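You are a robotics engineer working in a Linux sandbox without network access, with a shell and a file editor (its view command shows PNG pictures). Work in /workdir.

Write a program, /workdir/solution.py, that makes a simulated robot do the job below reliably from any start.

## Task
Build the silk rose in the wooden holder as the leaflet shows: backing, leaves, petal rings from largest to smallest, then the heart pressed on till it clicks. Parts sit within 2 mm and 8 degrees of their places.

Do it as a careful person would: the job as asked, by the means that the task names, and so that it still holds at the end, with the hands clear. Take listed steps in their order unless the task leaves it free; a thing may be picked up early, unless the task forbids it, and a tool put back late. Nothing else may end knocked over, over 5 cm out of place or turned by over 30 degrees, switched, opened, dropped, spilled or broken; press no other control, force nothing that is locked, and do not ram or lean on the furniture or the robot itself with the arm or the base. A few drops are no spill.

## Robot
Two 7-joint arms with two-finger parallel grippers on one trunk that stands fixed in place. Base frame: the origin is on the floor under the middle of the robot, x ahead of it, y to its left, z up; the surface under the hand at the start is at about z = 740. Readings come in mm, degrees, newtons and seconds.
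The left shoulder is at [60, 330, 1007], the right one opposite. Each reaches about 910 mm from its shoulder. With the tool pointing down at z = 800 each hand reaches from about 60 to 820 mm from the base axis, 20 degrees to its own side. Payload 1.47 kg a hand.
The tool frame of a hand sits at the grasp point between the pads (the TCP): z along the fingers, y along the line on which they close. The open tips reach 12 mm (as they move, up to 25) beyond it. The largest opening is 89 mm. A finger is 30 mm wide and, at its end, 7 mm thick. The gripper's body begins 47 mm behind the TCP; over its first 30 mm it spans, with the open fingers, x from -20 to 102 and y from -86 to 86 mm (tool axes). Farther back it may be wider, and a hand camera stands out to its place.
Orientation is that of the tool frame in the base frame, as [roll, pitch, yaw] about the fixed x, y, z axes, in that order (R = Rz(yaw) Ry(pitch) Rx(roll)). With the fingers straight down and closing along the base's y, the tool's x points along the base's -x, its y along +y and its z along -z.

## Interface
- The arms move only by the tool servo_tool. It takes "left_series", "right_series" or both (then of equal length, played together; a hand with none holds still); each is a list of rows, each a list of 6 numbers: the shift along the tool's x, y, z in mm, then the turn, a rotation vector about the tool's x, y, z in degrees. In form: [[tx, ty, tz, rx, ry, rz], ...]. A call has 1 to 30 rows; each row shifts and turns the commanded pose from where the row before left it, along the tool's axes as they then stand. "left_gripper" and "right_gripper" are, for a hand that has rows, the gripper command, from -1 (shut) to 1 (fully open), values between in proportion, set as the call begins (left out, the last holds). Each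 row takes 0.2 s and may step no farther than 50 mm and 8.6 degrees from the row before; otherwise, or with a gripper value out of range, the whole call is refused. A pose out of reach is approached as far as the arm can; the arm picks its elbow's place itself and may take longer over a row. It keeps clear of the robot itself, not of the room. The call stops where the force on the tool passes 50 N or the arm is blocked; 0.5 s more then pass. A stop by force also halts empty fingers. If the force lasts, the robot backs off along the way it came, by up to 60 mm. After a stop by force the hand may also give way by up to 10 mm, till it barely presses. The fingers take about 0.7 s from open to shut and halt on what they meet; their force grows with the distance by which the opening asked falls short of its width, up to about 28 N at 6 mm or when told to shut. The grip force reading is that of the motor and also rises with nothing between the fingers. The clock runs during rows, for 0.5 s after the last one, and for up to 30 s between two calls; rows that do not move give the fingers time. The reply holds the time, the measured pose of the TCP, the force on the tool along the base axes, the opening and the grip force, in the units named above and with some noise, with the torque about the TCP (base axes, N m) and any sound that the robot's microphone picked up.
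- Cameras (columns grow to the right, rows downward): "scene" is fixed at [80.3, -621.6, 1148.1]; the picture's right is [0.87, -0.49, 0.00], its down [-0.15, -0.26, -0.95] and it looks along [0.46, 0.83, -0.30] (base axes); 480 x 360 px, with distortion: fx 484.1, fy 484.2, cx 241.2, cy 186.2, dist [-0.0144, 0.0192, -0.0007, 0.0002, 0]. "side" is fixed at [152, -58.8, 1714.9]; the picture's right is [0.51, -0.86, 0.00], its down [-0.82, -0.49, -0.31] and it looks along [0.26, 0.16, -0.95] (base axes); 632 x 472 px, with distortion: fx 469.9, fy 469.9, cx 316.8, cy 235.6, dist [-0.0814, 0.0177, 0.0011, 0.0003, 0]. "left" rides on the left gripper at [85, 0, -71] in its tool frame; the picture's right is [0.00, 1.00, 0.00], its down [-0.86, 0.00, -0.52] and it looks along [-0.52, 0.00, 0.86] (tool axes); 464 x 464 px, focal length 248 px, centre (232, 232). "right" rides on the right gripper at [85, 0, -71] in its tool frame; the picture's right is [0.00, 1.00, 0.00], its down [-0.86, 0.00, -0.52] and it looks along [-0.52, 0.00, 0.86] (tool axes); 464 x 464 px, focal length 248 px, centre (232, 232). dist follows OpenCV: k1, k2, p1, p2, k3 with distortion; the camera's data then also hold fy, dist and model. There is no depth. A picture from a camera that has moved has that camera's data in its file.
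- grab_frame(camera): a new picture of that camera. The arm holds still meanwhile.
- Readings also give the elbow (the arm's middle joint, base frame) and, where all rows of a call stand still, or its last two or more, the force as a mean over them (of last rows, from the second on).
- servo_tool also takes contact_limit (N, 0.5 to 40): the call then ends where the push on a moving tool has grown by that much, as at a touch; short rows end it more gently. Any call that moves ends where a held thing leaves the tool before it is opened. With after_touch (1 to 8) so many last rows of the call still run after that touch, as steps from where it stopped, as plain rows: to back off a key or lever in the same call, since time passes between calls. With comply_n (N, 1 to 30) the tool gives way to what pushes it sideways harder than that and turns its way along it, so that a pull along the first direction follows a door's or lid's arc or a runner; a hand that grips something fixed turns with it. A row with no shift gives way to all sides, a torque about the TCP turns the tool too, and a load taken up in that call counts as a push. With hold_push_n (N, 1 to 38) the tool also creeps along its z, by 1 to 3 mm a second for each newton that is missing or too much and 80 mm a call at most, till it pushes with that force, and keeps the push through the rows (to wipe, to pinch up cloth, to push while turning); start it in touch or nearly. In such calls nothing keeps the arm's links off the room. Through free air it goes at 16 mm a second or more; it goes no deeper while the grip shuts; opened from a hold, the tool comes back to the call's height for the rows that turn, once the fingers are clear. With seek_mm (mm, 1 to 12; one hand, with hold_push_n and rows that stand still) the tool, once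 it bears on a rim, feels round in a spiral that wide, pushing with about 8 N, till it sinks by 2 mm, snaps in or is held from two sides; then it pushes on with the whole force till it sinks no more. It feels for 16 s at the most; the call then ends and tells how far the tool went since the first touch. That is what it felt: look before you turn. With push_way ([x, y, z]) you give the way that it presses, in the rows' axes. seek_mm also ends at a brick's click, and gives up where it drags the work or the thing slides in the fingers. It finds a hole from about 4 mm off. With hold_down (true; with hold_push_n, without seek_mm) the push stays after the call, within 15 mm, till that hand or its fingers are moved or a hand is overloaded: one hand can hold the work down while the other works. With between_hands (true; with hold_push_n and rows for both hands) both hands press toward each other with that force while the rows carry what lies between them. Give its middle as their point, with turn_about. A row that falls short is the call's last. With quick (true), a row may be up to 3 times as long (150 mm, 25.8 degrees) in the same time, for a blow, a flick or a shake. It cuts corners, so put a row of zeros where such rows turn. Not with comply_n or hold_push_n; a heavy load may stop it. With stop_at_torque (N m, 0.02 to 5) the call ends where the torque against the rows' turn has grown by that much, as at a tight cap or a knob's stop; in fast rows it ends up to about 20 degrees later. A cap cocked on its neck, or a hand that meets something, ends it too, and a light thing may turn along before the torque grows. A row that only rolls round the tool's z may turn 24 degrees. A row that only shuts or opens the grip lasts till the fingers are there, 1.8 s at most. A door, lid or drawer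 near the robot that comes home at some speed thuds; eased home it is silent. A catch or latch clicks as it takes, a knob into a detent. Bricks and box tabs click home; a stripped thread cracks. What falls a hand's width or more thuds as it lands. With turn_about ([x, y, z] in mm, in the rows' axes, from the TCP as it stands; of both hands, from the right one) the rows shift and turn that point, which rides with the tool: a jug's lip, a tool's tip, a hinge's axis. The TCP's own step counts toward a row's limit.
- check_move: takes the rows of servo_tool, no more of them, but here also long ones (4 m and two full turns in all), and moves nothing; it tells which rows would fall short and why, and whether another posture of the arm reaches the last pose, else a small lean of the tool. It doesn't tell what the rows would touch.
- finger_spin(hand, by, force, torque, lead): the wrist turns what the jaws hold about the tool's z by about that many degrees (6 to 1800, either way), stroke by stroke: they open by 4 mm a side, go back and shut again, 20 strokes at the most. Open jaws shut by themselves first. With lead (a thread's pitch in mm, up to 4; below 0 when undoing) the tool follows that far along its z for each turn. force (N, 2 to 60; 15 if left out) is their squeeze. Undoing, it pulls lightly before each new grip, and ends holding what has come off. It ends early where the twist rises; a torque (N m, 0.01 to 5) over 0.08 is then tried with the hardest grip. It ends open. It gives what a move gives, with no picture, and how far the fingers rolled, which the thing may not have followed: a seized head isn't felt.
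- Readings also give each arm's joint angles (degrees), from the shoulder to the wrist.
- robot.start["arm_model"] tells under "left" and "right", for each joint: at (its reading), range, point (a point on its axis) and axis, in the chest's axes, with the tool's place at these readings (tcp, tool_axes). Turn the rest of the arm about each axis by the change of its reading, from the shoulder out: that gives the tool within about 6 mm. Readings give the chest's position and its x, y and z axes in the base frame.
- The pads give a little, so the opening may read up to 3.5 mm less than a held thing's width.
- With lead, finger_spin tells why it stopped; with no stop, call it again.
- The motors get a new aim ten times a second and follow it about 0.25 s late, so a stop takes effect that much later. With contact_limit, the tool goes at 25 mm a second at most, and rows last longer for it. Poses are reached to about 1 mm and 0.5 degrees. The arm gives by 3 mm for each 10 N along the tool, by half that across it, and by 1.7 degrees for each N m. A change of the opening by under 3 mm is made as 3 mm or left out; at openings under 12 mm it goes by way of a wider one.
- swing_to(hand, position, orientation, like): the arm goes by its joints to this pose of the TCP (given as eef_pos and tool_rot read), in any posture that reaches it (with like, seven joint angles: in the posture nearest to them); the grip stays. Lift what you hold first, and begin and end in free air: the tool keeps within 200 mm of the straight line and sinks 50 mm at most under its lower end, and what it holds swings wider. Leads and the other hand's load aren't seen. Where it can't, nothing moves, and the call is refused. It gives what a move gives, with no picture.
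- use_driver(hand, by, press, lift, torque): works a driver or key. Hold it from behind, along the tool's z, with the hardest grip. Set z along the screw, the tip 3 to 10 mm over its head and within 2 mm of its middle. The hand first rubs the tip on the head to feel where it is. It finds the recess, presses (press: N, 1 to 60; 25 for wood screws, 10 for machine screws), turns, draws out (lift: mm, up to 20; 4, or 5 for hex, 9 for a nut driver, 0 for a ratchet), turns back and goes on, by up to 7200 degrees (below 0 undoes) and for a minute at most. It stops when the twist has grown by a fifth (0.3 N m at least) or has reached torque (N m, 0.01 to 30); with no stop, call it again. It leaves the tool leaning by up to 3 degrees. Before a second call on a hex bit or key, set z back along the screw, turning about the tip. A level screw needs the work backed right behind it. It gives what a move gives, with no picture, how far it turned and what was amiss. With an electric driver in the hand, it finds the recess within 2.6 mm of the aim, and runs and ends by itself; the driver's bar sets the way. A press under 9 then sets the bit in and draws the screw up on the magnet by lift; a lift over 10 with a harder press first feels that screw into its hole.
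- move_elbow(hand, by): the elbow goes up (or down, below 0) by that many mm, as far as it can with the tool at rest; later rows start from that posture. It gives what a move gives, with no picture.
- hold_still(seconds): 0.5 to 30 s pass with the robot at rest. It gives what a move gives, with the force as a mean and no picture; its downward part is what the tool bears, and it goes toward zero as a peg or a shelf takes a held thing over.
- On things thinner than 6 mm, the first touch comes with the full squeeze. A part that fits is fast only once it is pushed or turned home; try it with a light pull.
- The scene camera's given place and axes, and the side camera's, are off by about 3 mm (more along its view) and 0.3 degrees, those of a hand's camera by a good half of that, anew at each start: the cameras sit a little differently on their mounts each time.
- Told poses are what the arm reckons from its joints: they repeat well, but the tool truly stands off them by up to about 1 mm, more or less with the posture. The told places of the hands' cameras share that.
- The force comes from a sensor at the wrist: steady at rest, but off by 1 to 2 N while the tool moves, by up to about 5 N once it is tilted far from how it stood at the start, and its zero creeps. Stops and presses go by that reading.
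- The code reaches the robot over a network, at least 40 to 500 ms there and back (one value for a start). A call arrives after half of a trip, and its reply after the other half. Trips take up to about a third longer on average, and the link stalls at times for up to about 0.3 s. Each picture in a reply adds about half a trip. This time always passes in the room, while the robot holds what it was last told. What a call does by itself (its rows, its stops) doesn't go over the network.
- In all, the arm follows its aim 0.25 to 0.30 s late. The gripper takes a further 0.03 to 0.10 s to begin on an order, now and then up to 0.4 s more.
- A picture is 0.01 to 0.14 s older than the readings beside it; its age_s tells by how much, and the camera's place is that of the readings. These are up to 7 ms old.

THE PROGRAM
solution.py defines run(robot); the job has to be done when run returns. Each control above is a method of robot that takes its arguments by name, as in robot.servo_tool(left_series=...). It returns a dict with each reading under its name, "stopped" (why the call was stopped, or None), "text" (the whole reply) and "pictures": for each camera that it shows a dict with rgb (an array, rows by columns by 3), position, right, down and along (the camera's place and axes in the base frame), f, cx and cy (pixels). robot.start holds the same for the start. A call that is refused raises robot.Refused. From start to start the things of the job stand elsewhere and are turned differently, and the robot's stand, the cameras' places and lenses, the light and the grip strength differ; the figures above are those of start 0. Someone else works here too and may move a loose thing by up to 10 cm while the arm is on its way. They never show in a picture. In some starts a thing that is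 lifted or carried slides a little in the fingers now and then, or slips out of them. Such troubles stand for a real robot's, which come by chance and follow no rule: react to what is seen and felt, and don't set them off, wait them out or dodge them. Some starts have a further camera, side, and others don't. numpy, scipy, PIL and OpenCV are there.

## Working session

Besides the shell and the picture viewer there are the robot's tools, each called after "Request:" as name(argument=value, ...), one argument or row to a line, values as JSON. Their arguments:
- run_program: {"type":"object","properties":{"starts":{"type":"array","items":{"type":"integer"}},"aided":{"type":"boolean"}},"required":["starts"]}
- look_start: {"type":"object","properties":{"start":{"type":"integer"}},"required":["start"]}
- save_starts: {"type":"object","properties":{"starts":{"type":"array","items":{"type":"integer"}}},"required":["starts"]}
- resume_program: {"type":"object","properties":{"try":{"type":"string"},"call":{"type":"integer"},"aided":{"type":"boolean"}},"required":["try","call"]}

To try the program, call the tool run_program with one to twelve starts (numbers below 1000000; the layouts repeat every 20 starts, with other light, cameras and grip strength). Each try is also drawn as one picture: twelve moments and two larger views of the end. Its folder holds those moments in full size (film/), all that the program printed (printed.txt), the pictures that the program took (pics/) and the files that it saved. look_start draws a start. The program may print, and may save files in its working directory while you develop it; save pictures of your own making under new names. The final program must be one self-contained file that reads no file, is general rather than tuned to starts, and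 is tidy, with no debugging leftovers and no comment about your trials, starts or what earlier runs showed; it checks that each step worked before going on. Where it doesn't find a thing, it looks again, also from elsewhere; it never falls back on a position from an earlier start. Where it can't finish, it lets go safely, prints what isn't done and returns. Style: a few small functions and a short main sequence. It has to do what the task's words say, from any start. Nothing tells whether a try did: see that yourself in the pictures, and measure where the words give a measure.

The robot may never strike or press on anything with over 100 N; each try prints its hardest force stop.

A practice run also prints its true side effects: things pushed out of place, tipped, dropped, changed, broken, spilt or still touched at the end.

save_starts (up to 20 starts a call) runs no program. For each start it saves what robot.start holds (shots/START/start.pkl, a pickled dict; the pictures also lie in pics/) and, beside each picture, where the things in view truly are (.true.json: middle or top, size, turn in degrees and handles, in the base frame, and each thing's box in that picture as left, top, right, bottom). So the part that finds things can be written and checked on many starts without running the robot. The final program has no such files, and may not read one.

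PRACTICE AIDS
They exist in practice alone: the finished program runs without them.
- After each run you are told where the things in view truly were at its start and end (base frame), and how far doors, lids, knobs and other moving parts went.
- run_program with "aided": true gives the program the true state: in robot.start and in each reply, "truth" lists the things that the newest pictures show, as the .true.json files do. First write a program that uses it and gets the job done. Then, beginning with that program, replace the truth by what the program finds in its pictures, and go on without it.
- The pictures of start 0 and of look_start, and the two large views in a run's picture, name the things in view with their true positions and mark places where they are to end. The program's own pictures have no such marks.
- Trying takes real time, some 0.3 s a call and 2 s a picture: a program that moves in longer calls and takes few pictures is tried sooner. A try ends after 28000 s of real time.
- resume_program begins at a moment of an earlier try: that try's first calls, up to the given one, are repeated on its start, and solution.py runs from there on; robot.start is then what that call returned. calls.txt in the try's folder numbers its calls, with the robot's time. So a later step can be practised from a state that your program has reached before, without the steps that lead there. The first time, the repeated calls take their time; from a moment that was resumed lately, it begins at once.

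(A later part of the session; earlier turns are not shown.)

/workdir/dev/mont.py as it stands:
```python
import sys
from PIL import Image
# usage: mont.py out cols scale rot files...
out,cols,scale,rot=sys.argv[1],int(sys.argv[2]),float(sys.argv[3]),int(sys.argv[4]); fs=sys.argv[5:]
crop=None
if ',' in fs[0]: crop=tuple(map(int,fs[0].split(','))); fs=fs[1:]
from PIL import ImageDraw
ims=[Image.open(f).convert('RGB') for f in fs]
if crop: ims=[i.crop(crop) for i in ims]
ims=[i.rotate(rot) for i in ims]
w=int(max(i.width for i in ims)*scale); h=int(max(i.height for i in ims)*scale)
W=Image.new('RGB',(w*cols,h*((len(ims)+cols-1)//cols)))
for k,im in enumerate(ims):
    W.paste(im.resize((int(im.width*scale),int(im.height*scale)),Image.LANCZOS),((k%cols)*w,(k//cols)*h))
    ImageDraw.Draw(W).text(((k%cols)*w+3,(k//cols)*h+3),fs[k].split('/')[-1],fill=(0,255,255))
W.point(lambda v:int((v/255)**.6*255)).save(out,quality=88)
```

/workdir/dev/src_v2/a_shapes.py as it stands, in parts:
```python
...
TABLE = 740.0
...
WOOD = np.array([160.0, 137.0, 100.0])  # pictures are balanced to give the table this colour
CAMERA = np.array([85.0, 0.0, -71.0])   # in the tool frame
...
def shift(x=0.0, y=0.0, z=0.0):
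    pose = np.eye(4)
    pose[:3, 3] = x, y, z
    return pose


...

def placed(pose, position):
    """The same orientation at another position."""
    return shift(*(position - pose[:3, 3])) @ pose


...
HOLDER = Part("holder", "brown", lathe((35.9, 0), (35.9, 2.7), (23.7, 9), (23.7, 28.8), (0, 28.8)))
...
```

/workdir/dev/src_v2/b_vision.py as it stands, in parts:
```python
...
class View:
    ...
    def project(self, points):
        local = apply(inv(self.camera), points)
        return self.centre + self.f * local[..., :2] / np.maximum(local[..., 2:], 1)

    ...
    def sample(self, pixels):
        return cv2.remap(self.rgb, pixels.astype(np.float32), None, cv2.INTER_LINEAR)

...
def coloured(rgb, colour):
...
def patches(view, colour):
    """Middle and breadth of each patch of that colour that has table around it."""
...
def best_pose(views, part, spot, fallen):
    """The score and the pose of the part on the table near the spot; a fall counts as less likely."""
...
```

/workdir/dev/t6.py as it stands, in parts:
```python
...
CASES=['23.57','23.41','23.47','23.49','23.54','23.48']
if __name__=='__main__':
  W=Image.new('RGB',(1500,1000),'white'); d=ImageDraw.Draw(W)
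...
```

Request:
run_program(
  starts=[103,104,105,106,107,108,109,110,111,112],
)

```text
start 103: the program ran to its end; ended at 703 s after 400 calls; force stops 0; side effects: none; picture: runs/050_start103/film.png
truly, at the start (base frame, mm): brooch backing middle [398.0, 341.0, 760.0], turned -104.0 degrees; leaf collar middle [291.0, 359.0, 747.0], turned 167.0 degrees; largest petal ring middle [322.0, -286.0, 750.0], turned 177.0 degrees; large petal ring middle [435.0, 259.0, 752.0], turned 1.0 degrees; medium petal ring middle [346.0, 114.0, 753.0], turned 12.0 degrees; smallish petal ring middle [444.0, 108.0, 754.0], turned 17.0 degrees; small petal ring middle [469.0, 3.0, 754.0], turned 174.0 degrees; smallest petal ring middle [310.0, 24.0, 753.0], turned 25.0 degrees; rose heart middle [458.0, -56.0, 750.0], turned 26.0 degrees; leaflet middle [628.0, 58.0, 873.0], turned -94.0 degrees; brown stock box middle [662.0, 500.0, 769.0], turned -91.0 degrees
truly, at the end (base frame, mm): brooch backing middle [417.0, 50.0, 785.0], turned -176.0 degrees; leaf collar middle [425.0, 62.0, 780.0], turned 149.0 degrees; largest petal ring middle [418.0, 50.0, 785.0], turned -160.0 degrees; large petal ring middle [417.0, 49.0, 791.0], turned -88.0 degrees; medium petal ring middle [417.0, 49.0, 795.0], turned 56.0 degrees; smallish petal ring middle [417.0, 49.0, 799.0], turned 2.0 degrees; small petal ring middle [417.0, 50.0, 802.0], turned -178.0 degrees; smallest petal ring middle [418.0, 49.0, 805.0], turned 30.0 degrees; rose heart middle [417.0, 50.0, 812.0], turned -70.0 degrees; brown stock box middle [662.0, 500.0, 769.0], turned -91.0 degrees; large yellow ribbon reel middle [662.0, -400.0, 753.0], turned -70.0 degrees
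mount: the left hand did not arrive: stopped in row 8 (left hand): the held thing left the tool; the commanded pose is now the measured one
mount: the left hand did not arrive: stopped in row 9 (left hand): the held thing left the tool; the commanded pose is now the measured one

start 104: the program ran to its end; ended at 623 s after 296 calls; force stops 0; side effects: none; picture: runs/050_start104/film.png
truly, at the start (base frame, mm): brooch backing middle [372.0, -132.0, 760.0], turned -155.0 degrees; leaf collar middle [343.0, 189.0, 747.0], turned 154.0 degrees; largest petal ring middle [554.0, -301.0, 750.0], turned -102.0 degrees; large petal ring middle [284.0, 23.0, 752.0], turned -160.0 degrees; medium petal ring middle [362.0, -219.0, 753.0], turned 102.0 degrees; smallish petal ring middle [467.0, 314.0, 754.0], turned -162.0 degrees; small petal ring middle [406.0, -326.0, 754.0], turned -142.0 degrees; smallest petal ring middle [305.0, -325.0, 753.0], turned 109.0 degrees; rose heart middle [435.0, -174.0, 750.0], turned -137.0 degrees; leaflet middle [641.0, 0.0, 873.0], turned -90.0 degrees; large yellow ribbon reel middle [662.0, -450.0, 753.0], turned -70.0 degrees
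truly, at the end (base frame, mm): brooch backing middle [417.0, 0.0, 785.0], turned -159.0 degrees; leaf collar middle [425.0, 13.0, 780.0], turned 149.0 degrees; largest petal ring middle [417.0, 0.0, 785.0], turned -166.0 degrees; large petal ring middle [417.0, 0.0, 791.0], turned -166.0 degrees; medium petal ring middle [417.0, -1.0, 795.0], turned 124.0 degrees; smallish petal ring middle [417.0, -1.0, 799.0], turned 178.0 degrees; small petal ring middle [417.0, 0.0, 802.0], turned 178.0 degrees; smallest petal ring middle [417.0, 0.0, 805.0], turned 151.0 degrees; rose heart middle [417.0, 0.0, 812.0], turned 73.0 degrees; brown stock box middle [662.0, 450.0, 769.0], turned -91.0 degrees; large yellow ribbon reel middle [662.0, -450.0, 753.0], turned -70.0 degrees

start 105: the program ran to its end; ended at 569 s after 340 calls; force stops 0; side effects: none; picture: runs/050_start105/film.png
truly, at the start (base frame, mm): brooch backing middle [470.0, 500.0, 760.0], turned -134.0 degrees; leaf collar middle [364.0, 459.0, 747.0], turned -68.0 degrees; largest petal ring middle [496.0, -163.0, 750.0], turned -18.0 degrees; large petal ring middle [392.0, 194.0, 752.0], turned 131.0 degrees; medium petal ring middle [380.0, -142.0, 753.0], turned -6.0 degrees; smallish petal ring middle [270.0, 247.0, 754.0], turned 169.0 degrees; small petal ring middle [380.0, 37.0, 754.0], turned -101.0 degrees; smallest petal ring middle [266.0, 70.0, 753.0], turned 101.0 degrees; rose heart middle [260.0, 0.0, 750.0], turned -85.0 degrees; leaflet middle [644.0, 133.0, 873.0], turned -89.0 degrees; large yellow ribbon reel middle [662.0, -350.0, 753.0], turned -70.0 degrees
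truly, at the end (base frame, mm): brooch backing middle [417.0, 100.0, 785.0], turned -133.0 degrees; leaf collar middle [401.0, 101.0, 780.0], turned -91.0 degrees; largest petal ring middle [415.0, 100.0, 785.0], turned -20.0 degrees; large petal ring middle [417.0, 101.0, 791.0], turned 124.0 degrees; medium petal ring middle [416.0, 101.0, 795.0], turned -19.0 degrees; smallish petal ring middle [417.0, 100.0, 799.0], turned 180.0 degrees; small petal ring middle [416.0, 100.0, 802.0], turned -4.0 degrees; smallest petal ring middle [416.0, 101.0, 805.0], turned 147.0 degrees; rose heart middle [417.0, 100.0, 812.0], turned 41.0 degrees; brown stock box middle [662.0, 550.0, 769.0], turned -91.0 degrees; large yellow ribbon reel middle [662.0, -350.0, 753.0], turned -70.0 degrees
mount: the right hand did not arrive: stopped in row 4 (right hand): the held thing left the tool; the commanded pose is now the measured one

start 106: the program ran to its end; ended at 570 s after 320 calls; force stops 0; side effects: none; picture: runs/050_start106/film.png
truly, at the start (base frame, mm): brooch backing middle [447.0, -30.0, 760.0], turned -133.0 degrees; leaf collar middle [290.0, 302.0, 747.0], turned -25.0 degrees; largest petal ring middle [432.0, -137.0, 750.0], turned 138.0 degrees; large petal ring middle [389.0, 154.0, 752.0], turned -16.0 degrees; medium petal ring middle [283.0, 70.0, 753.0], turned 88.0 degrees; smallish petal ring middle [460.0, 288.0, 754.0], turned -145.0 degrees; small petal ring middle [501.0, 173.0, 754.0], turned 76.0 degrees; smallest petal ring middle [260.0, 162.0, 753.0], turned -86.0 degrees; rose heart middle [364.0, 3.0, 750.0], turned 157.0 degrees; leaflet middle [641.0, 96.0, 873.0], turned -90.0 degrees; large yellow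 ribbon reel middle [662.0, -350.0, 753.0], turned -70.0 degrees
truly, at the end (base frame, mm): brooch backing middle [418.0, 100.0, 785.0], turned -130.0 degrees; leaf collar middle [402.0, 100.0, 780.0], turned -90.0 degrees; largest petal ring middle [418.0, 100.0, 785.0], turned 125.0 degrees; large petal ring middle [417.0, 100.0, 791.0], turned -18.0 degrees; medium petal ring middle [417.0, 100.0, 795.0], turned 127.0 degrees; smallish petal ring middle [418.0, 100.0, 799.0], turned -178.0 degrees; small petal ring middle [417.0, 100.0, 802.0], turned -178.0 degrees; smallest petal ring middle [417.0, 99.0, 805.0], turned -88.0 degrees; rose heart middle [418.0, 100.0, 812.0], turned 121.0 degrees; brown stock box middle [662.0, 550.0, 769.0], turned -91.0 degrees; large yellow ribbon reel middle [662.0, -350.0, 753.0], turned -70.0 degrees

start 107: the program ran to its end; ended at 542 s after 324 calls; force stops 0; side effects: none; picture: runs/050_start107/film.png
truly, at the start (base frame, mm): brooch backing middle [339.0, 187.0, 760.0], turned -158.0 degrees; leaf collar middle [423.0, 339.0, 747.0], turned -97.0 degrees; largest petal ring middle [406.0, -169.0, 750.0], turned -9.0 degrees; large petal ring middle [446.0, 178.0, 752.0], turned -39.0 degrees; medium petal ring middle [374.0, -13.0, 753.0], turned -9.0 degrees; smallish petal ring middle [503.0, 465.0, 754.0], turned 78.0 degrees; small petal ring middle [512.0, -279.0, 754.0], turned 49.0 degrees; smallest petal ring middle [485.0, -60.0, 753.0], turned -53.0 degrees; rose heart middle [473.0, 86.0, 750.0], turned 168.0 degrees; leaflet middle [695.0, 54.0, 873.0], turned -90.0 degrees; large yellow ribbon reel middle [762.0, -350.0, 753.0], turned -70.0 degrees
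truly, at the end (base frame, mm): brooch backing middle [516.0, 100.0, 785.0], turned -161.0 degrees; leaf collar middle [501.0, 101.0, 780.0], turned -94.0 degrees; largest petal ring middle [515.0, 100.0, 785.0], turned -19.0 degrees; large petal ring middle [516.0, 101.0, 791.0], turned -90.0 degrees; medium petal ring middle [516.0, 101.0, 795.0], turned -18.0 degrees; smallish petal ring middle [516.0, 100.0, 799.0], turned 91.0 degrees; small petal ring middle [517.0, 100.0, 802.0], turned 1.0 degrees; smallest petal ring middle [516.0, 100.0, 805.0], turned -89.0 degrees; rose heart middle [516.0, 100.0, 812.0], turned -134.0 degrees; brown stock box middle [762.0, 550.0, 769.0], turned -91.0 degrees; large yellow ribbon reel middle [762.0, -350.0, 753.0], turned -70.0 degrees

start 108: the program ran to its end; ended at 573 s after 339 calls; force stops 0; side effects: none; picture: runs/050_start108/film.png
truly, at the start (base frame, mm): brooch backing middle [357.0, 238.0, 760.0], turned -90.0 degrees; leaf collar middle [395.0, 76.0, 747.0], turned 120.0 degrees; largest petal ring middle [488.0, -235.0, 750.0], turned 41.0 degrees; large petal ring middle [523.0, 319.0, 752.0], turned -104.0 degrees; medium petal ring middle [436.0, -117.0, 753.0], turned -103.0 degrees; smallish petal ring middle [619.0, 425.0, 754.0], turned -104.0 degrees; small petal ring middle [568.0, 125.0, 754.0], turned -5.0 degrees; smallest petal ring middle [362.0, -88.0, 753.0], turned 68.0 degrees; rose heart middle [512.0, 220.0, 750.0], turned 44.0 degrees; leaflet middle [720.0, 137.0, 873.0], turned -87.0 degrees
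truly, at the end (base frame, mm): brooch backing middle [517.0, 100.0, 785.0], turned -87.0 degrees; leaf collar middle [525.0, 87.0, 780.0], turned 31.0 degrees; largest petal ring middle [518.0, 99.0, 785.0], turned 54.0 degrees; large petal ring middle [517.0, 100.0, 791.0], turned -89.0 degrees; medium petal ring middle [517.0, 100.0, 795.0], turned -15.0 degrees; smallish petal ring middle [517.0, 100.0, 799.0], turned -90.0 degrees; small petal ring middle [516.0, 100.0, 802.0], turned -90.0 degrees; smallest petal ring middle [517.0, 100.0, 805.0], turned 32.0 degrees; rose heart middle [517.0, 100.0, 812.0], turned -104.0 degrees; brown stock box middle [762.0, 550.0, 769.0], turned -91.0 degrees; large yellow ribbon reel middle [762.0, -350.0, 753.0], turned -70.0 degrees

start 109: the program ran to its end; ended at 674 s after 346 calls; force stops 0; side effects: none; picture: runs/050_start109/film.png
truly, at the start (base frame, mm): brooch backing middle [379.0, -118.0, 760.0], turned -65.0 degrees; leaf collar middle [418.0, 400.0, 747.0], turned 77.0 degrees; largest petal ring middle [646.0, -256.0, 750.0], turned -80.0 degrees; large petal ring middle [344.0, 1.0, 752.0], turned 83.0 degrees; medium petal ring middle [479.0, -227.0, 753.0], turned 124.0 degrees; smallish petal ring middle [473.0, 272.0, 754.0], turned 8.0 degrees; small petal ring middle [496.0, 147.0, 754.0], turned -157.0 degrees; smallest petal ring middle [378.0, -188.0, 753.0], turned 132.0 degrees; rose heart middle [426.0, 23.0, 750.0], turned 167.0 degrees; leaflet middle [666.0, 48.0, 873.0], turned -93.0 degrees
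truly, at the end (base frame, mm): brooch backing middle [467.0, 50.0, 785.0], turned -65.0 degrees; leaf collar middle [474.0, 37.0, 780.0], turned 29.0 degrees; largest petal ring middle [466.0, 51.0, 785.0], turned -93.0 degrees; large petal ring middle [467.0, 51.0, 791.0], turned 126.0 degrees; medium petal ring middle [467.0, 50.0, 795.0], turned 126.0 degrees; smallish petal ring middle [466.0, 50.0, 799.0], turned 1.0 degrees; small petal ring middle [466.0, 50.0, 802.0], turned -89.0 degrees; smallest petal ring middle [467.0, 50.0, 805.0], turned 153.0 degrees; rose heart middle [467.0, 50.0, 812.0], turned 135.0 degrees; brown stock box middle [712.0, 500.0, 769.0], turned -91.0 degrees; large yellow ribbon reel middle [712.0, -400.0, 753.0], turned -70.0 degrees
clear_away: the fingers missed the heart

start 110: the program ran to its end; ended at 580 s after 333 calls; force stops 0; side effects: none; picture: runs/050_start110/film.png
truly, at the start (base frame, mm): brooch backing middle [275.0, 276.0, 760.0], turned 20.0 degrees; leaf collar middle [381.0, 157.0, 747.0], turned -93.0 degrees; largest petal ring middle [388.0, -289.0, 750.0], turned -5.0 degrees; large petal ring middle [332.0, -27.0, 752.0], turned 146.0 degrees; medium petal ring middle [305.0, -165.0, 753.0], turned -50.0 degrees; smallish petal ring middle [522.0, 253.0, 754.0], turned 138.0 degrees; small petal ring middle [467.0, -127.0, 754.0], turned -72.0 degrees; smallest petal ring middle [464.0, -201.0, 753.0], turned 15.0 degrees; rose heart middle [454.0, -11.0, 750.0], turned -167.0 degrees; leaflet middle [649.0, -60.0, 873.0], turned -90.0 degrees; large yellow ribbon reel middle [662.0, -500.0, 753.0], turned -70.0 degrees; brown stock box middle [662.0, 400.0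, 769.0], turned -91.0 degrees
truly, at the end (base frame, mm): brooch backing middle [417.0, -50.0, 785.0], turned 21.0 degrees; leaf collar middle [402.0, -50.0, 780.0], turned -88.0 degrees; largest petal ring middle [416.0, -51.0, 785.0], turned -18.0 degrees; large petal ring middle [417.0, -50.0, 791.0], turned 127.0 degrees; medium petal ring middle [417.0, -50.0, 795.0], turned -17.0 degrees; smallish petal ring middle [416.0, -50.0, 799.0], turned 90.0 degrees; small petal ring middle [416.0, -50.0, 802.0], turned -84.0 degrees; smallest petal ring middle [417.0, -50.0, 805.0], turned 31.0 degrees; rose heart middle [417.0, -50.0, 812.0], turned 75.0 degrees; brown stock box middle [662.0, 400.0, 769.0], turned -91.0 degrees; large yellow ribbon reel middle [662.0, -500.0, 753.0], turned -70.0 degrees

start 111: the program ran to its end; ended at 640 s after 343 calls; force stops 0; side effects: none; picture: runs/050_start111/film.png
truly, at the start (base frame, mm): brooch backing middle [479.0, -98.0, 760.0], turned 151.0 degrees; leaf collar middle [414.0, 379.0, 747.0], turned -124.0 degrees; largest petal ring middle [518.0, -208.0, 750.0], turned 140.0 degrees; large petal ring middle [396.0, 28.0, 752.0], turned -95.0 degrees; medium petal ring middle [386.0, -210.0, 753.0], turned -70.0 degrees; smallish petal ring middle [367.0, 122.0, 754.0], turned -49.0 degrees; small petal ring middle [365.0, 226.0, 754.0], turned 0.0 degrees; smallest petal ring middle [555.0, 169.0, 753.0], turned -67.0 degrees; rose heart middle [566.0, 103.0, 750.0], turned -123.0 degrees; leaflet middle [713.0, 197.0, 873.0], turned -93.0 degrees
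truly, at the end (base frame, mm): brooch backing middle [518.0, 101.0, 785.0], turned 157.0 degrees; leaf collar middle [525.0, 114.0, 780.0], turned 151.0 degrees; largest petal ring middle [519.0, 101.0, 785.0], turned 125.0 degrees; large petal ring middle [517.0, 101.0, 791.0], turned -90.0 degrees; medium petal ring middle [518.0, 101.0, 795.0], turned -90.0 degrees; smallish petal ring middle [517.0, 101.0, 799.0], turned -90.0 degrees; small petal ring middle [517.0, 100.0, 802.0], turned -86.0 degrees; smallest petal ring middle [518.0, 100.0, 805.0], turned -90.0 degrees; rose heart middle [518.0, 101.0, 812.0], turned 118.0 degrees; brown stock box middle [762.0, 550.0, 769.0], turned -91.0 degrees; large yellow ribbon reel middle [762.0, -350.0, 753.0], turned -70.0 degrees
mount: the medium petal ring has moved

start 112: the program ran to its end; ended at 643 s after 331 calls; force stops 0; side effects: none; picture: runs/050_start112/film.png
truly, at the start (base frame, mm): brooch backing middle [489.0, -83.0, 760.0], turned -118.0 degrees; leaf collar middle [372.0, 175.0, 747.0], turned 159.0 degrees; largest petal ring middle [533.0, -340.0, 750.0], turned 128.0 degrees; large petal ring middle [340.0, -34.0, 752.0], turned -117.0 degrees; medium petal ring middle [365.0, -256.0, 753.0], turned 44.0 degrees; smallish petal ring middle [524.0, 265.0, 754.0], turned -41.0 degrees; small petal ring middle [482.0, -170.0, 754.0], turned 149.0 degrees; smallest petal ring middle [238.0, -209.0, 753.0], turned -71.0 degrees; rose heart middle [312.0, -336.0, 750.0], turned -104.0 degrees; leaflet middle [640.0, -29.0, 873.0], turned -87.0 degrees; large yellow ribbon reel middle [662.0, -500.0, 753.0], turned -70.0 degrees
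truly, at the end (base frame, mm): brooch backing middle [417.0, -51.0, 785.0], turned -118.0 degrees; leaf collar middle [425.0, -37.0, 780.0], turned 148.0 degrees; largest petal ring middle [418.0, -50.0, 785.0], turned 123.0 degrees; large petal ring middle [417.0, -50.0, 791.0], turned -163.0 degrees; medium petal ring middle [417.0, -51.0, 795.0], turned 55.0 degrees; smallish petal ring middle [417.0, -50.0, 799.0], turned 1.0 degrees; small petal ring middle [417.0, -50.0, 802.0], turned 91.0 degrees; smallest petal ring middle [417.0, -51.0, 805.0], turned -91.0 degrees; rose heart middle [417.0, -51.0, 812.0], turned 90.0 degrees; brown stock box middle [662.0, 400.0, 769.0], turned -91.0 degrees; large yellow ribbon reel middle [662.0, -500.0, 753.0], turned -70.0 degrees
clear_away: the large petal ring has moved
```

View /workdir/runs/050_start103/film.png

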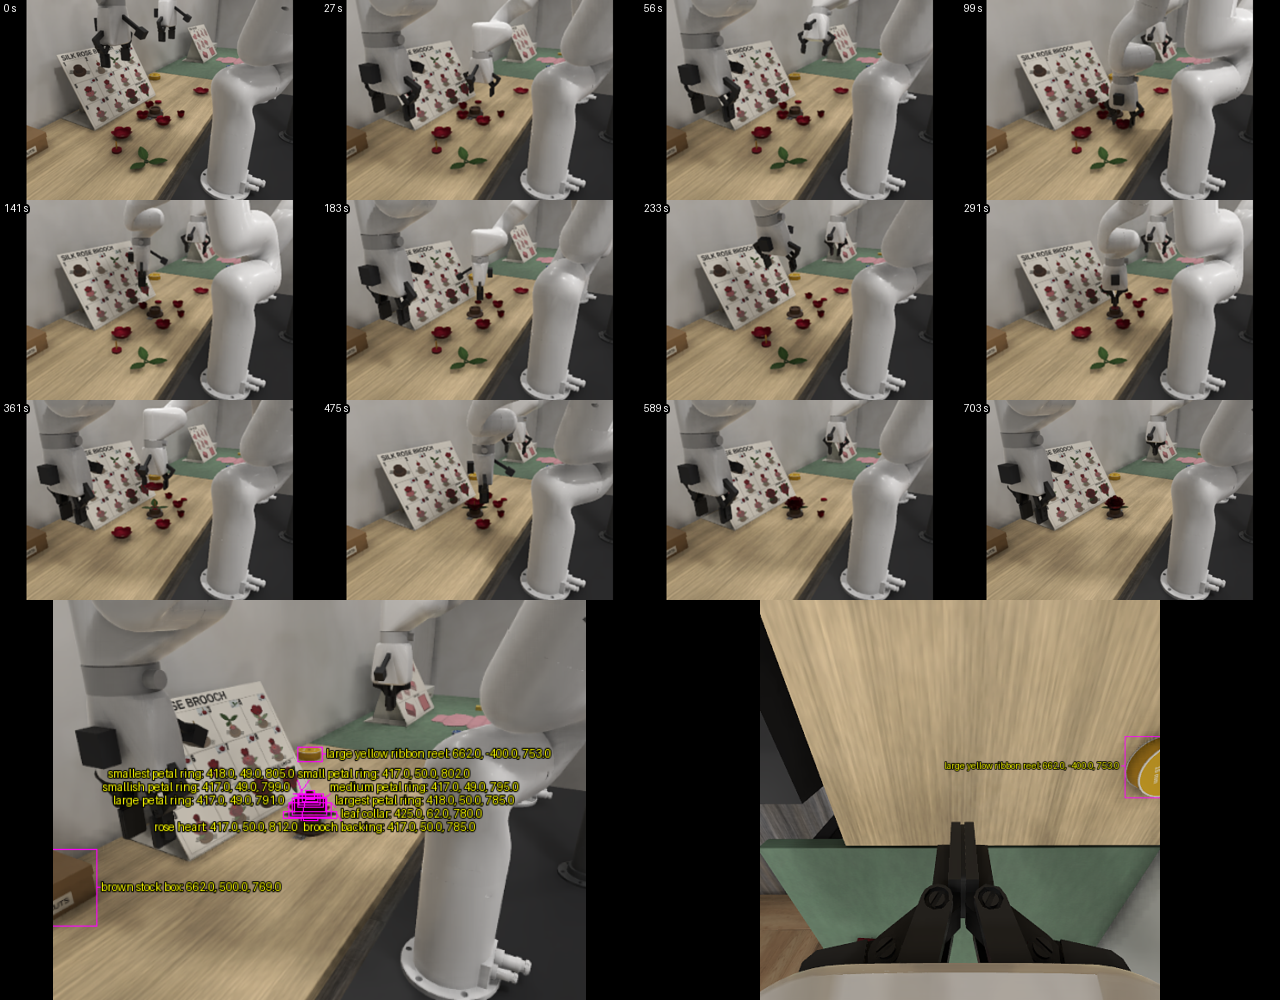

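Request:
run_program(
  starts=[113,114,115,116,117,118,119,120,121,122],
)

```text
start 113: the program ran to its end; ended at 480 s after 281 calls; force stops 0; side effects: none; picture: runs/051_start113/film.png
truly, at the start (base frame, mm): brooch backing middle [500.0, -192.0, 760.0], turned 82.0 degrees; leaf collar middle [463.0, 64.0, 747.0], turned 128.0 degrees; largest petal ring middle [468.0, -338.0, 750.0], turned 116.0 degrees; large petal ring middle [428.0, 225.0, 752.0], turned -118.0 degrees; medium petal ring middle [347.0, -335.0, 753.0], turned 139.0 degrees; smallish petal ring middle [529.0, 213.0, 754.0], turned 28.0 degrees; small petal ring middle [418.0, -127.0, 754.0], turned 15.0 degrees; smallest petal ring middle [349.0, -18.0, 753.0], turned -70.0 degrees; rose heart middle [438.0, -209.0, 750.0], turned -31.0 degrees; leaflet middle [740.0, -61.0, 873.0], turned -93.0 degrees
truly, at the end (base frame, mm): brooch backing middle [518.0, -50.0, 785.0], turned 82.0 degrees; leaf collar middle [525.0, -63.0, 780.0], turned 29.0 degrees; largest petal ring middle [519.0, -49.0, 785.0], turned 125.0 degrees; large petal ring middle [518.0, -49.0, 791.0], turned -162.0 degrees; medium petal ring middle [518.0, -51.0, 795.0], turned 127.0 degrees; smallish petal ring middle [518.0, -50.0, 799.0], turned 1.0 degrees; small petal ring middle [518.0, -51.0, 802.0], turned 1.0 degrees; smallest petal ring middle [518.0, -51.0, 805.0], turned -84.0 degrees; rose heart middle [518.0, -50.0, 812.0], turned 119.0 degrees; brown stock box middle [762.0, 400.0, 769.0], turned -91.0 degrees; large yellow ribbon reel middle [762.0, -500.0, 753.0], turned -70.0 degrees

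start 114: the program ran to its end; ended at 575 s after 367 calls; force stops 0; side effects: none; picture: runs/051_start114/film.png
truly, at the start (base frame, mm): brooch backing middle [316.0, -49.0, 760.0], turned 146.0 degrees; leaf collar middle [311.0, 251.0, 747.0], turned 108.0 degrees; largest petal ring middle [435.0, -163.0, 750.0], turned -85.0 degrees; large petal ring middle [474.0, 198.0, 752.0], turned 13.0 degrees; medium petal ring middle [432.0, -22.0, 753.0], turned 22.0 degrees; smallish petal ring middle [360.0, 81.0, 754.0], turned -140.0 degrees; small petal ring middle [279.0, 92.0, 754.0], turned 3.0 degrees; smallest petal ring middle [514.0, -259.0, 753.0], turned 43.0 degrees; rose heart middle [304.0, 11.0, 750.0], turned -88.0 degrees; leaflet middle [639.0, 77.0, 873.0], turned -92.0 degrees; large yellow ribbon reel middle [662.0, -400.0, 753.0], turned -70.0 degrees; brown stock box middle [662.0, 500.0, 769.0], turned -91.0 degrees
truly, at the end (base frame, mm): brooch backing middle [417.0, 50.0, 785.0], turned 142.0 degrees; leaf collar middle [424.0, 37.0, 780.0], turned 29.0 degrees; largest petal ring middle [416.0, 51.0, 785.0], turned -92.0 degrees; large petal ring middle [416.0, 50.0, 791.0], turned -20.0 degrees; medium petal ring middle [416.0, 50.0, 795.0], turned 53.0 degrees; smallish petal ring middle [417.0, 50.0, 799.0], turned 179.0 degrees; small petal ring middle [417.0, 50.0, 802.0], turned 89.0 degrees; smallest petal ring middle [417.0, 50.0, 805.0], turned 29.0 degrees; rose heart middle [417.0, 50.0, 812.0], turned 62.0 degrees; brown stock box middle [662.0, 500.0, 769.0], turned -91.0 degrees; large yellow ribbon reel middle [662.0, -400.0, 753.0], turned -70.0 degrees

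start 115: the program ran to its end; ended at 628 s after 340 calls; force stops 0; side effects: none; picture: runs/051_start115/film.png
truly, at the start (base frame, mm): brooch backing middle [578.0, -22.0, 760.0], turned -96.0 degrees; leaf collar middle [430.0, 320.0, 747.0], turned -92.0 degrees; largest petal ring middle [565.0, -242.0, 750.0], turned -1.0 degrees; large petal ring middle [450.0, 54.0, 752.0], turned -114.0 degrees; medium petal ring middle [444.0, -94.0, 753.0], turned -108.0 degrees; smallish petal ring middle [343.0, 84.0, 754.0], turned 79.0 degrees; small petal ring middle [384.0, -209.0, 754.0], turned 54.0 degrees; smallest petal ring middle [578.0, -163.0, 753.0], turned -157.0 degrees; rose heart middle [404.0, -361.0, 750.0], turned 26.0 degrees; leaflet middle [735.0, -12.0, 873.0], turned -93.0 degrees
truly, at the end (base frame, mm): brooch backing middle [518.0, 0.0, 785.0], turned -97.0 degrees; leaf collar middle [502.0, 0.0, 780.0], turned -90.0 degrees; largest petal ring middle [518.0, -1.0, 785.0], turned 52.0 degrees; large petal ring middle [517.0, 0.0, 791.0], turned -163.0 degrees; medium petal ring middle [518.0, 0.0, 795.0], turned -91.0 degrees; smallish petal ring middle [517.0, 0.0, 799.0], turned 89.0 degrees; small petal ring middle [518.0, 0.0, 802.0], turned 92.0 degrees; smallest petal ring middle [518.0, 0.0, 805.0], turned 150.0 degrees; rose heart middle [518.0, 0.0, 812.0], turned -129.0 degrees; brown stock box middle [762.0, 450.0, 769.0], turned -91.0 degrees; large yellow ribbon reel middle [762.0, -450.0, 753.0], turned -70.0 degrees
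mount: the leaf collar has moved
mount: the right hand did not arrive: stopped in row 1 (right hand): the held thing left the tool; the commanded pose is now the measured one

start 116: the program ran to its end; ended at 637 s after 356 calls; force stops 0; side effects: none; picture: runs/051_start116/film.png
truly, at the start (base frame, mm): brooch backing middle [350.0, 224.0, 760.0], turned 158.0 degrees; leaf collar middle [390.0, 365.0, 747.0], turned -93.0 degrees; largest petal ring middle [365.0, 7.0, 750.0], turned 47.0 degrees; large petal ring middle [543.0, 445.0, 752.0], turned -93.0 degrees; medium petal ring middle [382.0, -224.0, 753.0], turned -32.0 degrees; smallish petal ring middle [517.0, 186.0, 754.0], turned -166.0 degrees; small petal ring middle [524.0, 98.0, 754.0], turned 79.0 degrees; smallest petal ring middle [382.0, -134.0, 753.0], turned 38.0 degrees; rose heart middle [406.0, 193.0, 750.0], turned 126.0 degrees; leaflet middle [667.0, 31.0, 873.0], turned -92.0 degrees
truly, at the end (base frame, mm): brooch backing middle [467.0, 100.0, 785.0], turned 153.0 degrees; leaf collar middle [452.0, 101.0, 780.0], turned -93.0 degrees; largest petal ring middle [468.0, 99.0, 785.0], turned 52.0 degrees; large petal ring middle [467.0, 100.0, 791.0], turned -91.0 degrees; medium petal ring middle [467.0, 100.0, 795.0], turned -17.0 degrees; smallish petal ring middle [467.0, 100.0, 799.0], turned -180.0 degrees; small petal ring middle [467.0, 100.0, 802.0], turned 91.0 degrees; smallest petal ring middle [468.0, 101.0, 805.0], turned 31.0 degrees; rose heart middle [467.0, 100.0, 812.0], turned -98.0 degrees; brown stock box middle [712.0, 550.0, 769.0], turned -91.0 degrees; large yellow ribbon reel middle [712.0, -350.0, 753.0],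 turned -70.0 degrees

start 117: the program ran to its end; ended at 732 s after 352 calls; force stops 0; side effects: none; picture: runs/051_start117/film.png
truly, at the start (base frame, mm): brooch backing middle [300.0, 27.0, 760.0], turned 45.0 degrees; leaf collar middle [388.0, 306.0, 747.0], turned -61.0 degrees; largest petal ring middle [336.0, -147.0, 750.0], turned 24.0 degrees; large petal ring middle [294.0, 124.0, 752.0], turned -26.0 degrees; medium petal ring middle [478.0, 22.0, 753.0], turned 176.0 degrees; smallish petal ring middle [349.0, 438.0, 754.0], turned 151.0 degrees; small petal ring middle [488.0, 114.0, 754.0], turned -162.0 degrees; smallest petal ring middle [477.0, -71.0, 753.0], turned -15.0 degrees; rose heart middle [366.0, 22.0, 750.0], turned -32.0 degrees; leaflet middle [632.0, 81.0, 873.0], turned -89.0 degrees; large yellow ribbon reel middle [662.0, -350.0, 753.0], turned -70.0 degrees
truly, at the end (base frame, mm): brooch backing middle [417.0, 100.0, 785.0], turned 52.0 degrees; leaf collar middle [402.0, 100.0, 780.0], turned -91.0 degrees; largest petal ring middle [417.0, 99.0, 785.0], turned 52.0 degrees; large petal ring middle [417.0, 100.0, 791.0], turned -90.0 degrees; medium petal ring middle [417.0, 99.0, 795.0], turned -162.0 degrees; smallish petal ring middle [417.0, 99.0, 799.0], turned -180.0 degrees; small petal ring middle [417.0, 100.0, 802.0], turned -180.0 degrees; smallest petal ring middle [417.0, 100.0, 805.0], turned 29.0 degrees; rose heart middle [417.0, 100.0, 812.0], turned 76.0 degrees; brown stock box middle [662.0, 550.0, 769.0], turned -91.0 degrees; large yellow ribbon reel middle [662.0, -350.0, 753.0], turned -70.0 degrees
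mount: the leaf collar has moved

start 118: the program ran to its end; ended at 579 s after 317 calls; force stops 0; side effects: none; picture: runs/051_start118/film.png
truly, at the start (base frame, mm): brooch backing middle [470.0, -153.0, 760.0], turned 24.0 degrees; leaf collar middle [360.0, 290.0, 747.0], turned 88.0 degrees; largest petal ring middle [462.0, -271.0, 750.0], turned 83.0 degrees; large petal ring middle [593.0, 270.0, 752.0], turned -121.0 degrees; medium petal ring middle [375.0, 151.0, 753.0], turned 41.0 degrees; smallish petal ring middle [495.0, 381.0, 754.0], turned 29.0 degrees; small petal ring middle [545.0, -63.0, 754.0], turned -163.0 degrees; smallest petal ring middle [319.0, -23.0, 753.0], turned -98.0 degrees; rose heart middle [471.0, -38.0, 750.0], turned 173.0 degrees; leaflet middle [695.0, -15.0, 873.0], turned -90.0 degrees; large yellow ribbon reel middle [712.0, -400.0, 753.0], turned -70.0 degrees
truly, at the end (base frame, mm): brooch backing middle [467.0, 50.0, 785.0], turned 31.0 degrees; leaf collar middle [475.0, 37.0, 780.0], turned 32.0 degrees; largest petal ring middle [468.0, 49.0, 785.0], turned 57.0 degrees; large petal ring middle [466.0, 50.0, 791.0], turned -88.0 degrees; medium petal ring middle [466.0, 49.0, 795.0], turned 55.0 degrees; smallish petal ring middle [466.0, 50.0, 799.0], turned 2.0 degrees; small petal ring middle [467.0, 50.0, 802.0], turned -178.0 degrees; smallest petal ring middle [466.0, 50.0, 805.0], turned -88.0 degrees; rose heart middle [467.0, 50.0, 812.0], turned 85.0 degrees; brown stock box middle [712.0, 500.0, 769.0], turned -91.0 degrees; large yellow ribbon reel middle [712.0, -400.0, 753.0], turned -70.0 degrees

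start 119: the program ran to its end; ended at 887 s after 504 calls; force stops 0; side effects: none; picture: runs/051_start119/film.png
truly, at the start (base frame, mm): brooch backing middle [255.0, -183.0, 760.0], turned 84.0 degrees; leaf collar middle [310.0, 222.0, 747.0], turned 65.0 degrees; largest petal ring middle [373.0, -357.0, 750.0], turned -170.0 degrees; large petal ring middle [470.0, 142.0, 752.0], turned -61.0 degrees; medium petal ring middle [494.0, -254.0, 753.0], turned -173.0 degrees; smallish petal ring middle [458.0, 357.0, 754.0], turned 145.0 degrees; small petal ring middle [325.0, -36.0, 754.0], turned 49.0 degrees; smallest petal ring middle [275.0, -113.0, 753.0], turned -154.0 degrees; rose heart middle [492.0, 42.0, 750.0], turned -92.0 degrees; leaflet middle [641.0, 0.0, 873.0], turned -90.0 degrees; large yellow ribbon reel middle [662.0, -450.0, 753.0], turned -70.0 degrees
truly, at the end (base frame, mm): brooch backing middle [417.0, 1.0, 785.0], turned 81.0 degrees; leaf collar middle [425.0, -12.0, 780.0], turned 29.0 degrees; largest petal ring middle [417.0, 2.0, 785.0], turned -163.0 degrees; large petal ring middle [417.0, 1.0, 791.0], turned -91.0 degrees; medium petal ring middle [418.0, 1.0, 795.0], turned -163.0 degrees; smallish petal ring middle [417.0, 1.0, 799.0], turned 1.0 degrees; small petal ring middle [417.0, 1.0, 802.0], turned 91.0 degrees; smallest petal ring middle [417.0, 0.0, 805.0], turned -88.0 degrees; rose heart middle [417.0, 1.0, 812.0], turned -103.0 degrees; brown stock box middle [662.0, 450.0, 769.0], turned -91.0 degrees; large yellow ribbon reel middle [662.0, -450.0, 753.0], turned -70.0 degrees
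find_holder: the holder was not found
find_holder: the holder was not found
mount: the left hand did not arrive: stopped in row 9 (left hand): the held thing left the tool; the commanded pose is now the measured one
mount: the left hand did not arrive: stopped in row 22 (left hand): the held thing left the tool; the commanded pose is now the measured one

start 120: the program ran to its end; ended at 674 s after 433 calls; force stops 0; side effects: none; picture: runs/051_start120/film.png
truly, at the start (base frame, mm): brooch backing middle [581.0, 116.0, 760.0], turned -103.0 degrees; leaf collar middle [398.0, 362.0, 747.0], turned 36.0 degrees; largest petal ring middle [517.0, -104.0, 750.0], turned -103.0 degrees; large petal ring middle [540.0, 285.0, 752.0], turned 175.0 degrees; medium petal ring middle [428.0, 69.0, 753.0], turned 155.0 degrees; smallish petal ring middle [578.0, 391.0, 754.0], turned 70.0 degrees; small petal ring middle [348.0, -31.0, 754.0], turned -145.0 degrees; smallest petal ring middle [414.0, -26.0, 753.0], turned -165.0 degrees; rose heart middle [580.0, 34.0, 750.0], turned 18.0 degrees; leaflet middle [736.0, 99.0, 873.0], turned -91.0 degrees; large yellow ribbon reel middle [762.0, -350.0, 753.0], turned -70.0 degrees
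truly, at the end (base frame, mm): brooch backing middle [518.0, 100.0, 785.0], turned -103.0 degrees; leaf collar middle [526.0, 87.0, 780.0], turned 31.0 degrees; largest petal ring middle [517.0, 100.0, 785.0], turned -90.0 degrees; large petal ring middle [518.0, 101.0, 791.0], turned -162.0 degrees; medium petal ring middle [518.0, 100.0, 795.0], turned -162.0 degrees; smallish petal ring middle [518.0, 100.0, 799.0], turned 90.0 degrees; small petal ring middle [517.0, 100.0, 802.0], turned -90.0 degrees; smallest petal ring middle [518.0, 100.0, 805.0], turned 152.0 degrees; rose heart middle [518.0, 100.0, 812.0], turned 150.0 degrees; brown stock box middle [762.0, 550.0, 769.0], turned -91.0 degrees; large yellow ribbon reel middle [762.0, -350.0, 753.0], turned -70.0 degrees

start 121: the program ran to its end; ended at 540 s after 341 calls; force stops 0; side effects: none; picture: runs/051_start121/film.png
truly, at the start (base frame, mm): brooch backing middle [599.0, 121.0, 760.0], turned 177.0 degrees; leaf collar middle [420.0, 317.0, 747.0], turned -77.0 degrees; largest petal ring middle [545.0, -334.0, 750.0], turned -51.0 degrees; large petal ring middle [415.0, 89.0, 752.0], turned 132.0 degrees; medium petal ring middle [428.0, -261.0, 753.0], turned 93.0 degrees; smallish petal ring middle [634.0, 311.0, 754.0], turned -115.0 degrees; small petal ring middle [584.0, -86.0, 754.0], turned 23.0 degrees; smallest petal ring middle [353.0, -75.0, 753.0], turned -53.0 degrees; rose heart middle [571.0, 60.0, 750.0], turned -151.0 degrees; leaflet middle [746.0, 10.0, 873.0], turned -89.0 degrees
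truly, at the end (base frame, mm): brooch backing middle [517.0, 0.0, 785.0], turned -178.0 degrees; leaf collar middle [502.0, 0.0, 780.0], turned -89.0 degrees; largest petal ring middle [516.0, -1.0, 785.0], turned -18.0 degrees; large petal ring middle [517.0, 0.0, 791.0], turned 128.0 degrees; medium petal ring middle [517.0, -1.0, 795.0], turned 128.0 degrees; smallish petal ring middle [517.0, 0.0, 799.0], turned -88.0 degrees; small petal ring middle [517.0, 0.0, 802.0], turned 2.0 degrees; smallest petal ring middle [516.0, -1.0, 805.0], turned -90.0 degrees; rose heart middle [517.0, 0.0, 812.0], turned -135.0 degrees; brown stock box middle [762.0, 450.0, 769.0], turned -91.0 degrees; large yellow ribbon reel middle [762.0, -450.0, 753.0], turned -70.0 degrees

start 122: the program ran to its end; ended at 577 s after 316 calls; force stops 0; side effects: none; picture: runs/051_start122/film.png
truly, at the start (base frame, mm): brooch backing middle [337.0, 117.0, 760.0], turned -171.0 degrees; leaf collar middle [433.0, 331.0, 747.0], turned 21.0 degrees; largest petal ring middle [624.0, -265.0, 750.0], turned -124.0 degrees; large petal ring middle [558.0, 177.0, 752.0], turned -11.0 degrees; medium petal ring middle [507.0, -171.0, 753.0], turned -120.0 degrees; smallish petal ring middle [591.0, 305.0, 754.0], turned -81.0 degrees; small petal ring middle [357.0, -79.0, 754.0], turned 34.0 degrees; smallest petal ring middle [397.0, 24.0, 753.0], turned -151.0 degrees; rose heart middle [466.0, 211.0, 750.0], turned -42.0 degrees; leaflet middle [741.0, 50.0, 873.0], turned -90.0 degrees
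truly, at the end (base frame, mm): brooch backing middle [517.0, 51.0, 785.0], turned -150.0 degrees; leaf collar middle [525.0, 37.0, 780.0], turned 28.0 degrees; largest petal ring middle [517.0, 51.0, 785.0], turned -94.0 degrees; large petal ring middle [517.0, 50.0, 791.0], turned -20.0 degrees; medium petal ring middle [518.0, 51.0, 795.0], turned -91.0 degrees; smallish petal ring middle [518.0, 51.0, 799.0], turned -91.0 degrees; small petal ring middle [518.0, 51.0, 802.0], turned -1.0 degrees; smallest petal ring middle [517.0, 51.0, 805.0], turned 149.0 degrees; rose heart middle [517.0, 51.0, 812.0], turned 99.0 degrees; brown stock box middle [762.0, 500.0, 769.0], turned -91.0 degrees; large yellow ribbon reel middle [762.0, -400.0, 753.0], turned -70.0 degrees
mount: the left hand did not arrive: stopped in row 6 (left hand): the held thing left the tool; the commanded pose is now the measured one
```

```bash
cd /workdir; ls runs/051_start119/pics | grep png | head -48 | tr '\n' ' '; ls shots | wc -l; ls shots | tr '\n' ' '; ls dev; cat dev/fake.py | head -40; cd dev; python3 mont.py /tmp/m.jpg 3 1.0 0 $(ls ../runs/051_start119/pics/*_{left,right}.png | sort | head -6)
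```

```text
000_left.png 000_right.png 000_scene.png 000_side.png 005_left.png 008_left.png 012_right.png 014_right.png 018_left.png 021_left.png 025_right.png 027_right.png 031_left.png 034_left.png 038_right.png 040_right.png 044_left.png 047_left.png 051_right.png 053_right.png 057_left.png 060_left.png 064_right.png 066_right.png 070_left.png 073_left.png 076_right.png 079_right.png 082_left.png 085_left.png 088_right.png 091_right.png 094_left.png 097_left.png 100_right.png 103_right.png 107_left.png 109_left.png 113_right.png 115_right.png 118_left.png 121_left.png 124_right.png 126_right.png 130_left.png 132_left.png 134_left.png 136_left.png 20
0 1 10 11 12 13 14 15 16 17 18 19 2 3 4 5 6 7 8 9 base.py
cam.py
drops.py
e1.py
e_.py
ed.py
fake.py
final_v1.py
final_v2.py
last.sh
margins.py
mont.py
o1.txt
o2.txt
ov.py
pic.py
resume.py
shape.pkl
shape.py
shape2.py
slips.py
src_v1
src_v2
t1.py
t2.py
t3.py
t4.py
t5.py
t6.py
t7.py
t8.py
yaw.py
import sys,pickle,glob
from pic import rundir
exec(''.join(open('/workdir/src/'+f).read() for f in ['a_shapes.py','b_vision.py','c_hand.py','d_bench.py','e_steps.py','z_dev.py']))
def restore(run,call):
    d=pickle.load(open(rundir(run)+f'/state_{call}.pkl','rb')); d.pop('centre',None)
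    names={p.name:p for p in KIT}
    bench=Bench.__new__(Bench); bench.hands=[]
    for side,(gain,mnt) in zip(("left","right"),d.pop("hands")):
        h=Hand.__new__(Hand); h.side,h.sign,h.gain,h.mount,h.load=side,1 if side=="left" else -1,gain,mnt,None
        h.shoulder=np.array([60,330*h.sign]); h.heard_click=False; bench.hands.append(h)
    bench.__dict__.update(d)
    bench.loose={names[k]:v for k,v in d["loose"].items()}; bench.built=[names[k] for k in d["built"]]
    return bench
```

View /tmp/m.jpg

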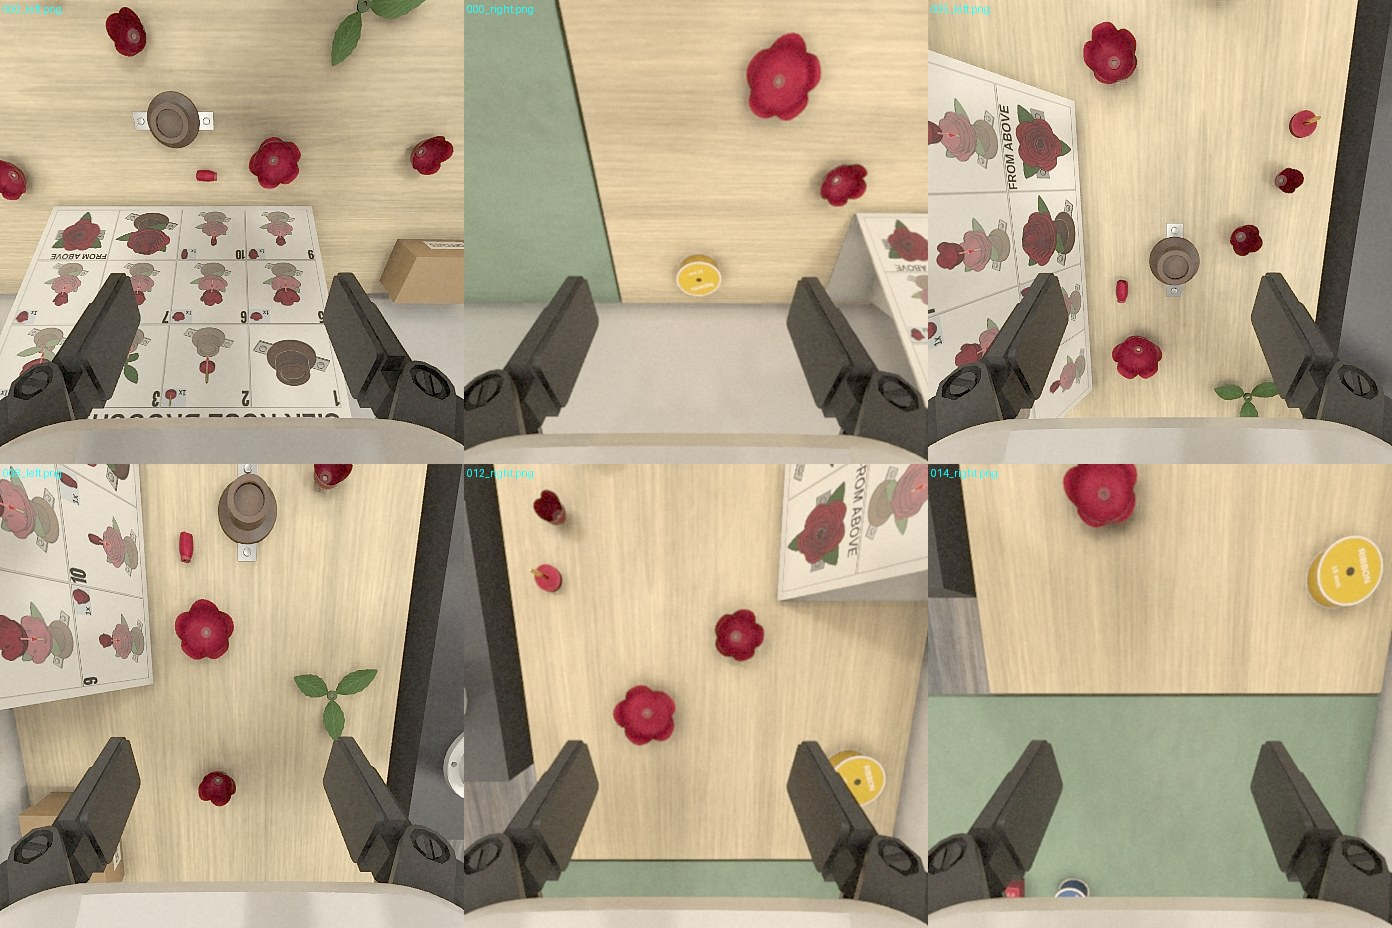

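```bash
cd /workdir/dev && cat ../runs/051_start119/pics/005_left.json | head -c 700; echo; cat > h1.py <<'EOF'
import sys,json,glob,os
from PIL import Image
from fake import *
def load(f,gain):
    j=json.load(open(f[:-4]+'.json')); rgb=np.array(Image.open(f).convert('RGB'))
    cam=shift(*j['position']); cam[:3,:3]=np.c_[j['right'],j['down'],j['along']]
    return View((rgb*gain).astype(np.float32),cam,j['f'],np.array([j['cx'],j['cy']])-0.5)
def gain_of(d,side):
    v=load(f'{d}/pics/000_{side}.png',1.0)
    ax=np.c_[[0,1,0],[-0.857,0,-0.515],[-0.515,0,0.857]]; R=v.camera[:3,:3]@inv(ax); tcp=v.camera[:3,3]-R@CAMERA
    below=[[(*tcp[:2]+(x,y),TABLE) for x in range(-40,40,4)] for y in range(-120,120,4)]
    return WOOD/np.median(v.sample(v.project(below)),axis=(0,1))
if __name__=='__main__':
    d='/workdir/runs/051_start119'; g=gain_of(d,'left'); print(g*100, gain_of(d,'right')*100)
    out=[]
    for n in ('000','005','008'):
        v=load(f'{d}/pics/{n}_left.png',g)
        c,r=np.round(v.project([417,1,752])).astype(int); p=v.rgb[r-14:r+14,c-14:c+14].reshape(-1,3); R,G,B=p.T
        red,yel=(R-G)/(R+G+10),(G-B)/(G+B+10)
        print(n,np.median(p,0),'red',np.percentile(red,[10,50,90])*100,'yellow',np.percentile(yel,[10,50,90])*100,'g',np.percentile(G,[10,50,90]),'share %.2f'%coloured(p,'brown').mean())
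        print([(s,round(b)) for s,b in patches(v,'brown')], best_pose([v],HOLDER,np.array([417,1,752.]),False)[0])
        out.append(coloured(v.rgb,'brown')*255)
    Image.fromarray(np.hstack(out).astype(np.uint8)).save('/tmp/m.png')
EOF
OMP_NUM_THREADS=1 python3 h1.py
```

```text
{"position": [436.6, -109.9, 1079.5], "right": [-1.0, 0.0006, -0.0048], "down": [-0.0004, 0.9817, 0.1902], "along": [0.0048, 0.1902, -0.9817], "f": 247.6, "cx": 232.0, "cy": 232.0, "age_s": 0.029}
[120.4 123.8 127.8] [78.  80.  83.8]
000 [91.5 74.3 60.1] red [ 8.  10.2 13.2] yellow [ 6.9  9.6 13.2] g [53.6 74.3 84.2] share 0.88
[(array([391.9,  -8.6, 752. ]), 17), (array([418. ,   6.6, 752. ]), 45)] 0.9057036601660786
005 [97.5 79.2 65.2] red [ 7.9 10.1 13.3] yellow [ 7.1  9.5 13.6] g [53.2 79.2 96.5] share 0.65
[(array([422.2, -24.6, 752. ]), 27), (array([423.5,  -4.8, 752. ]), 12), (array([407.3,   7.4, 752. ]), 34)] 0.9056726099001507
008 [113.1  90.4  72.8] red [ 8.7 10.8 13.5] yellow [ 7.8 10.4 13.8] g [ 66.   90.4 100.3] share 0.36
[(array([405.5,  -7.3, 752. ]), 11), (array([429.3,  -6. , 752. ]), 10), (array([439.2,  14.4, 752. ]), 19), (array([392.2,   2.4, 752. ]), 11)] 0.6928693457742013
```

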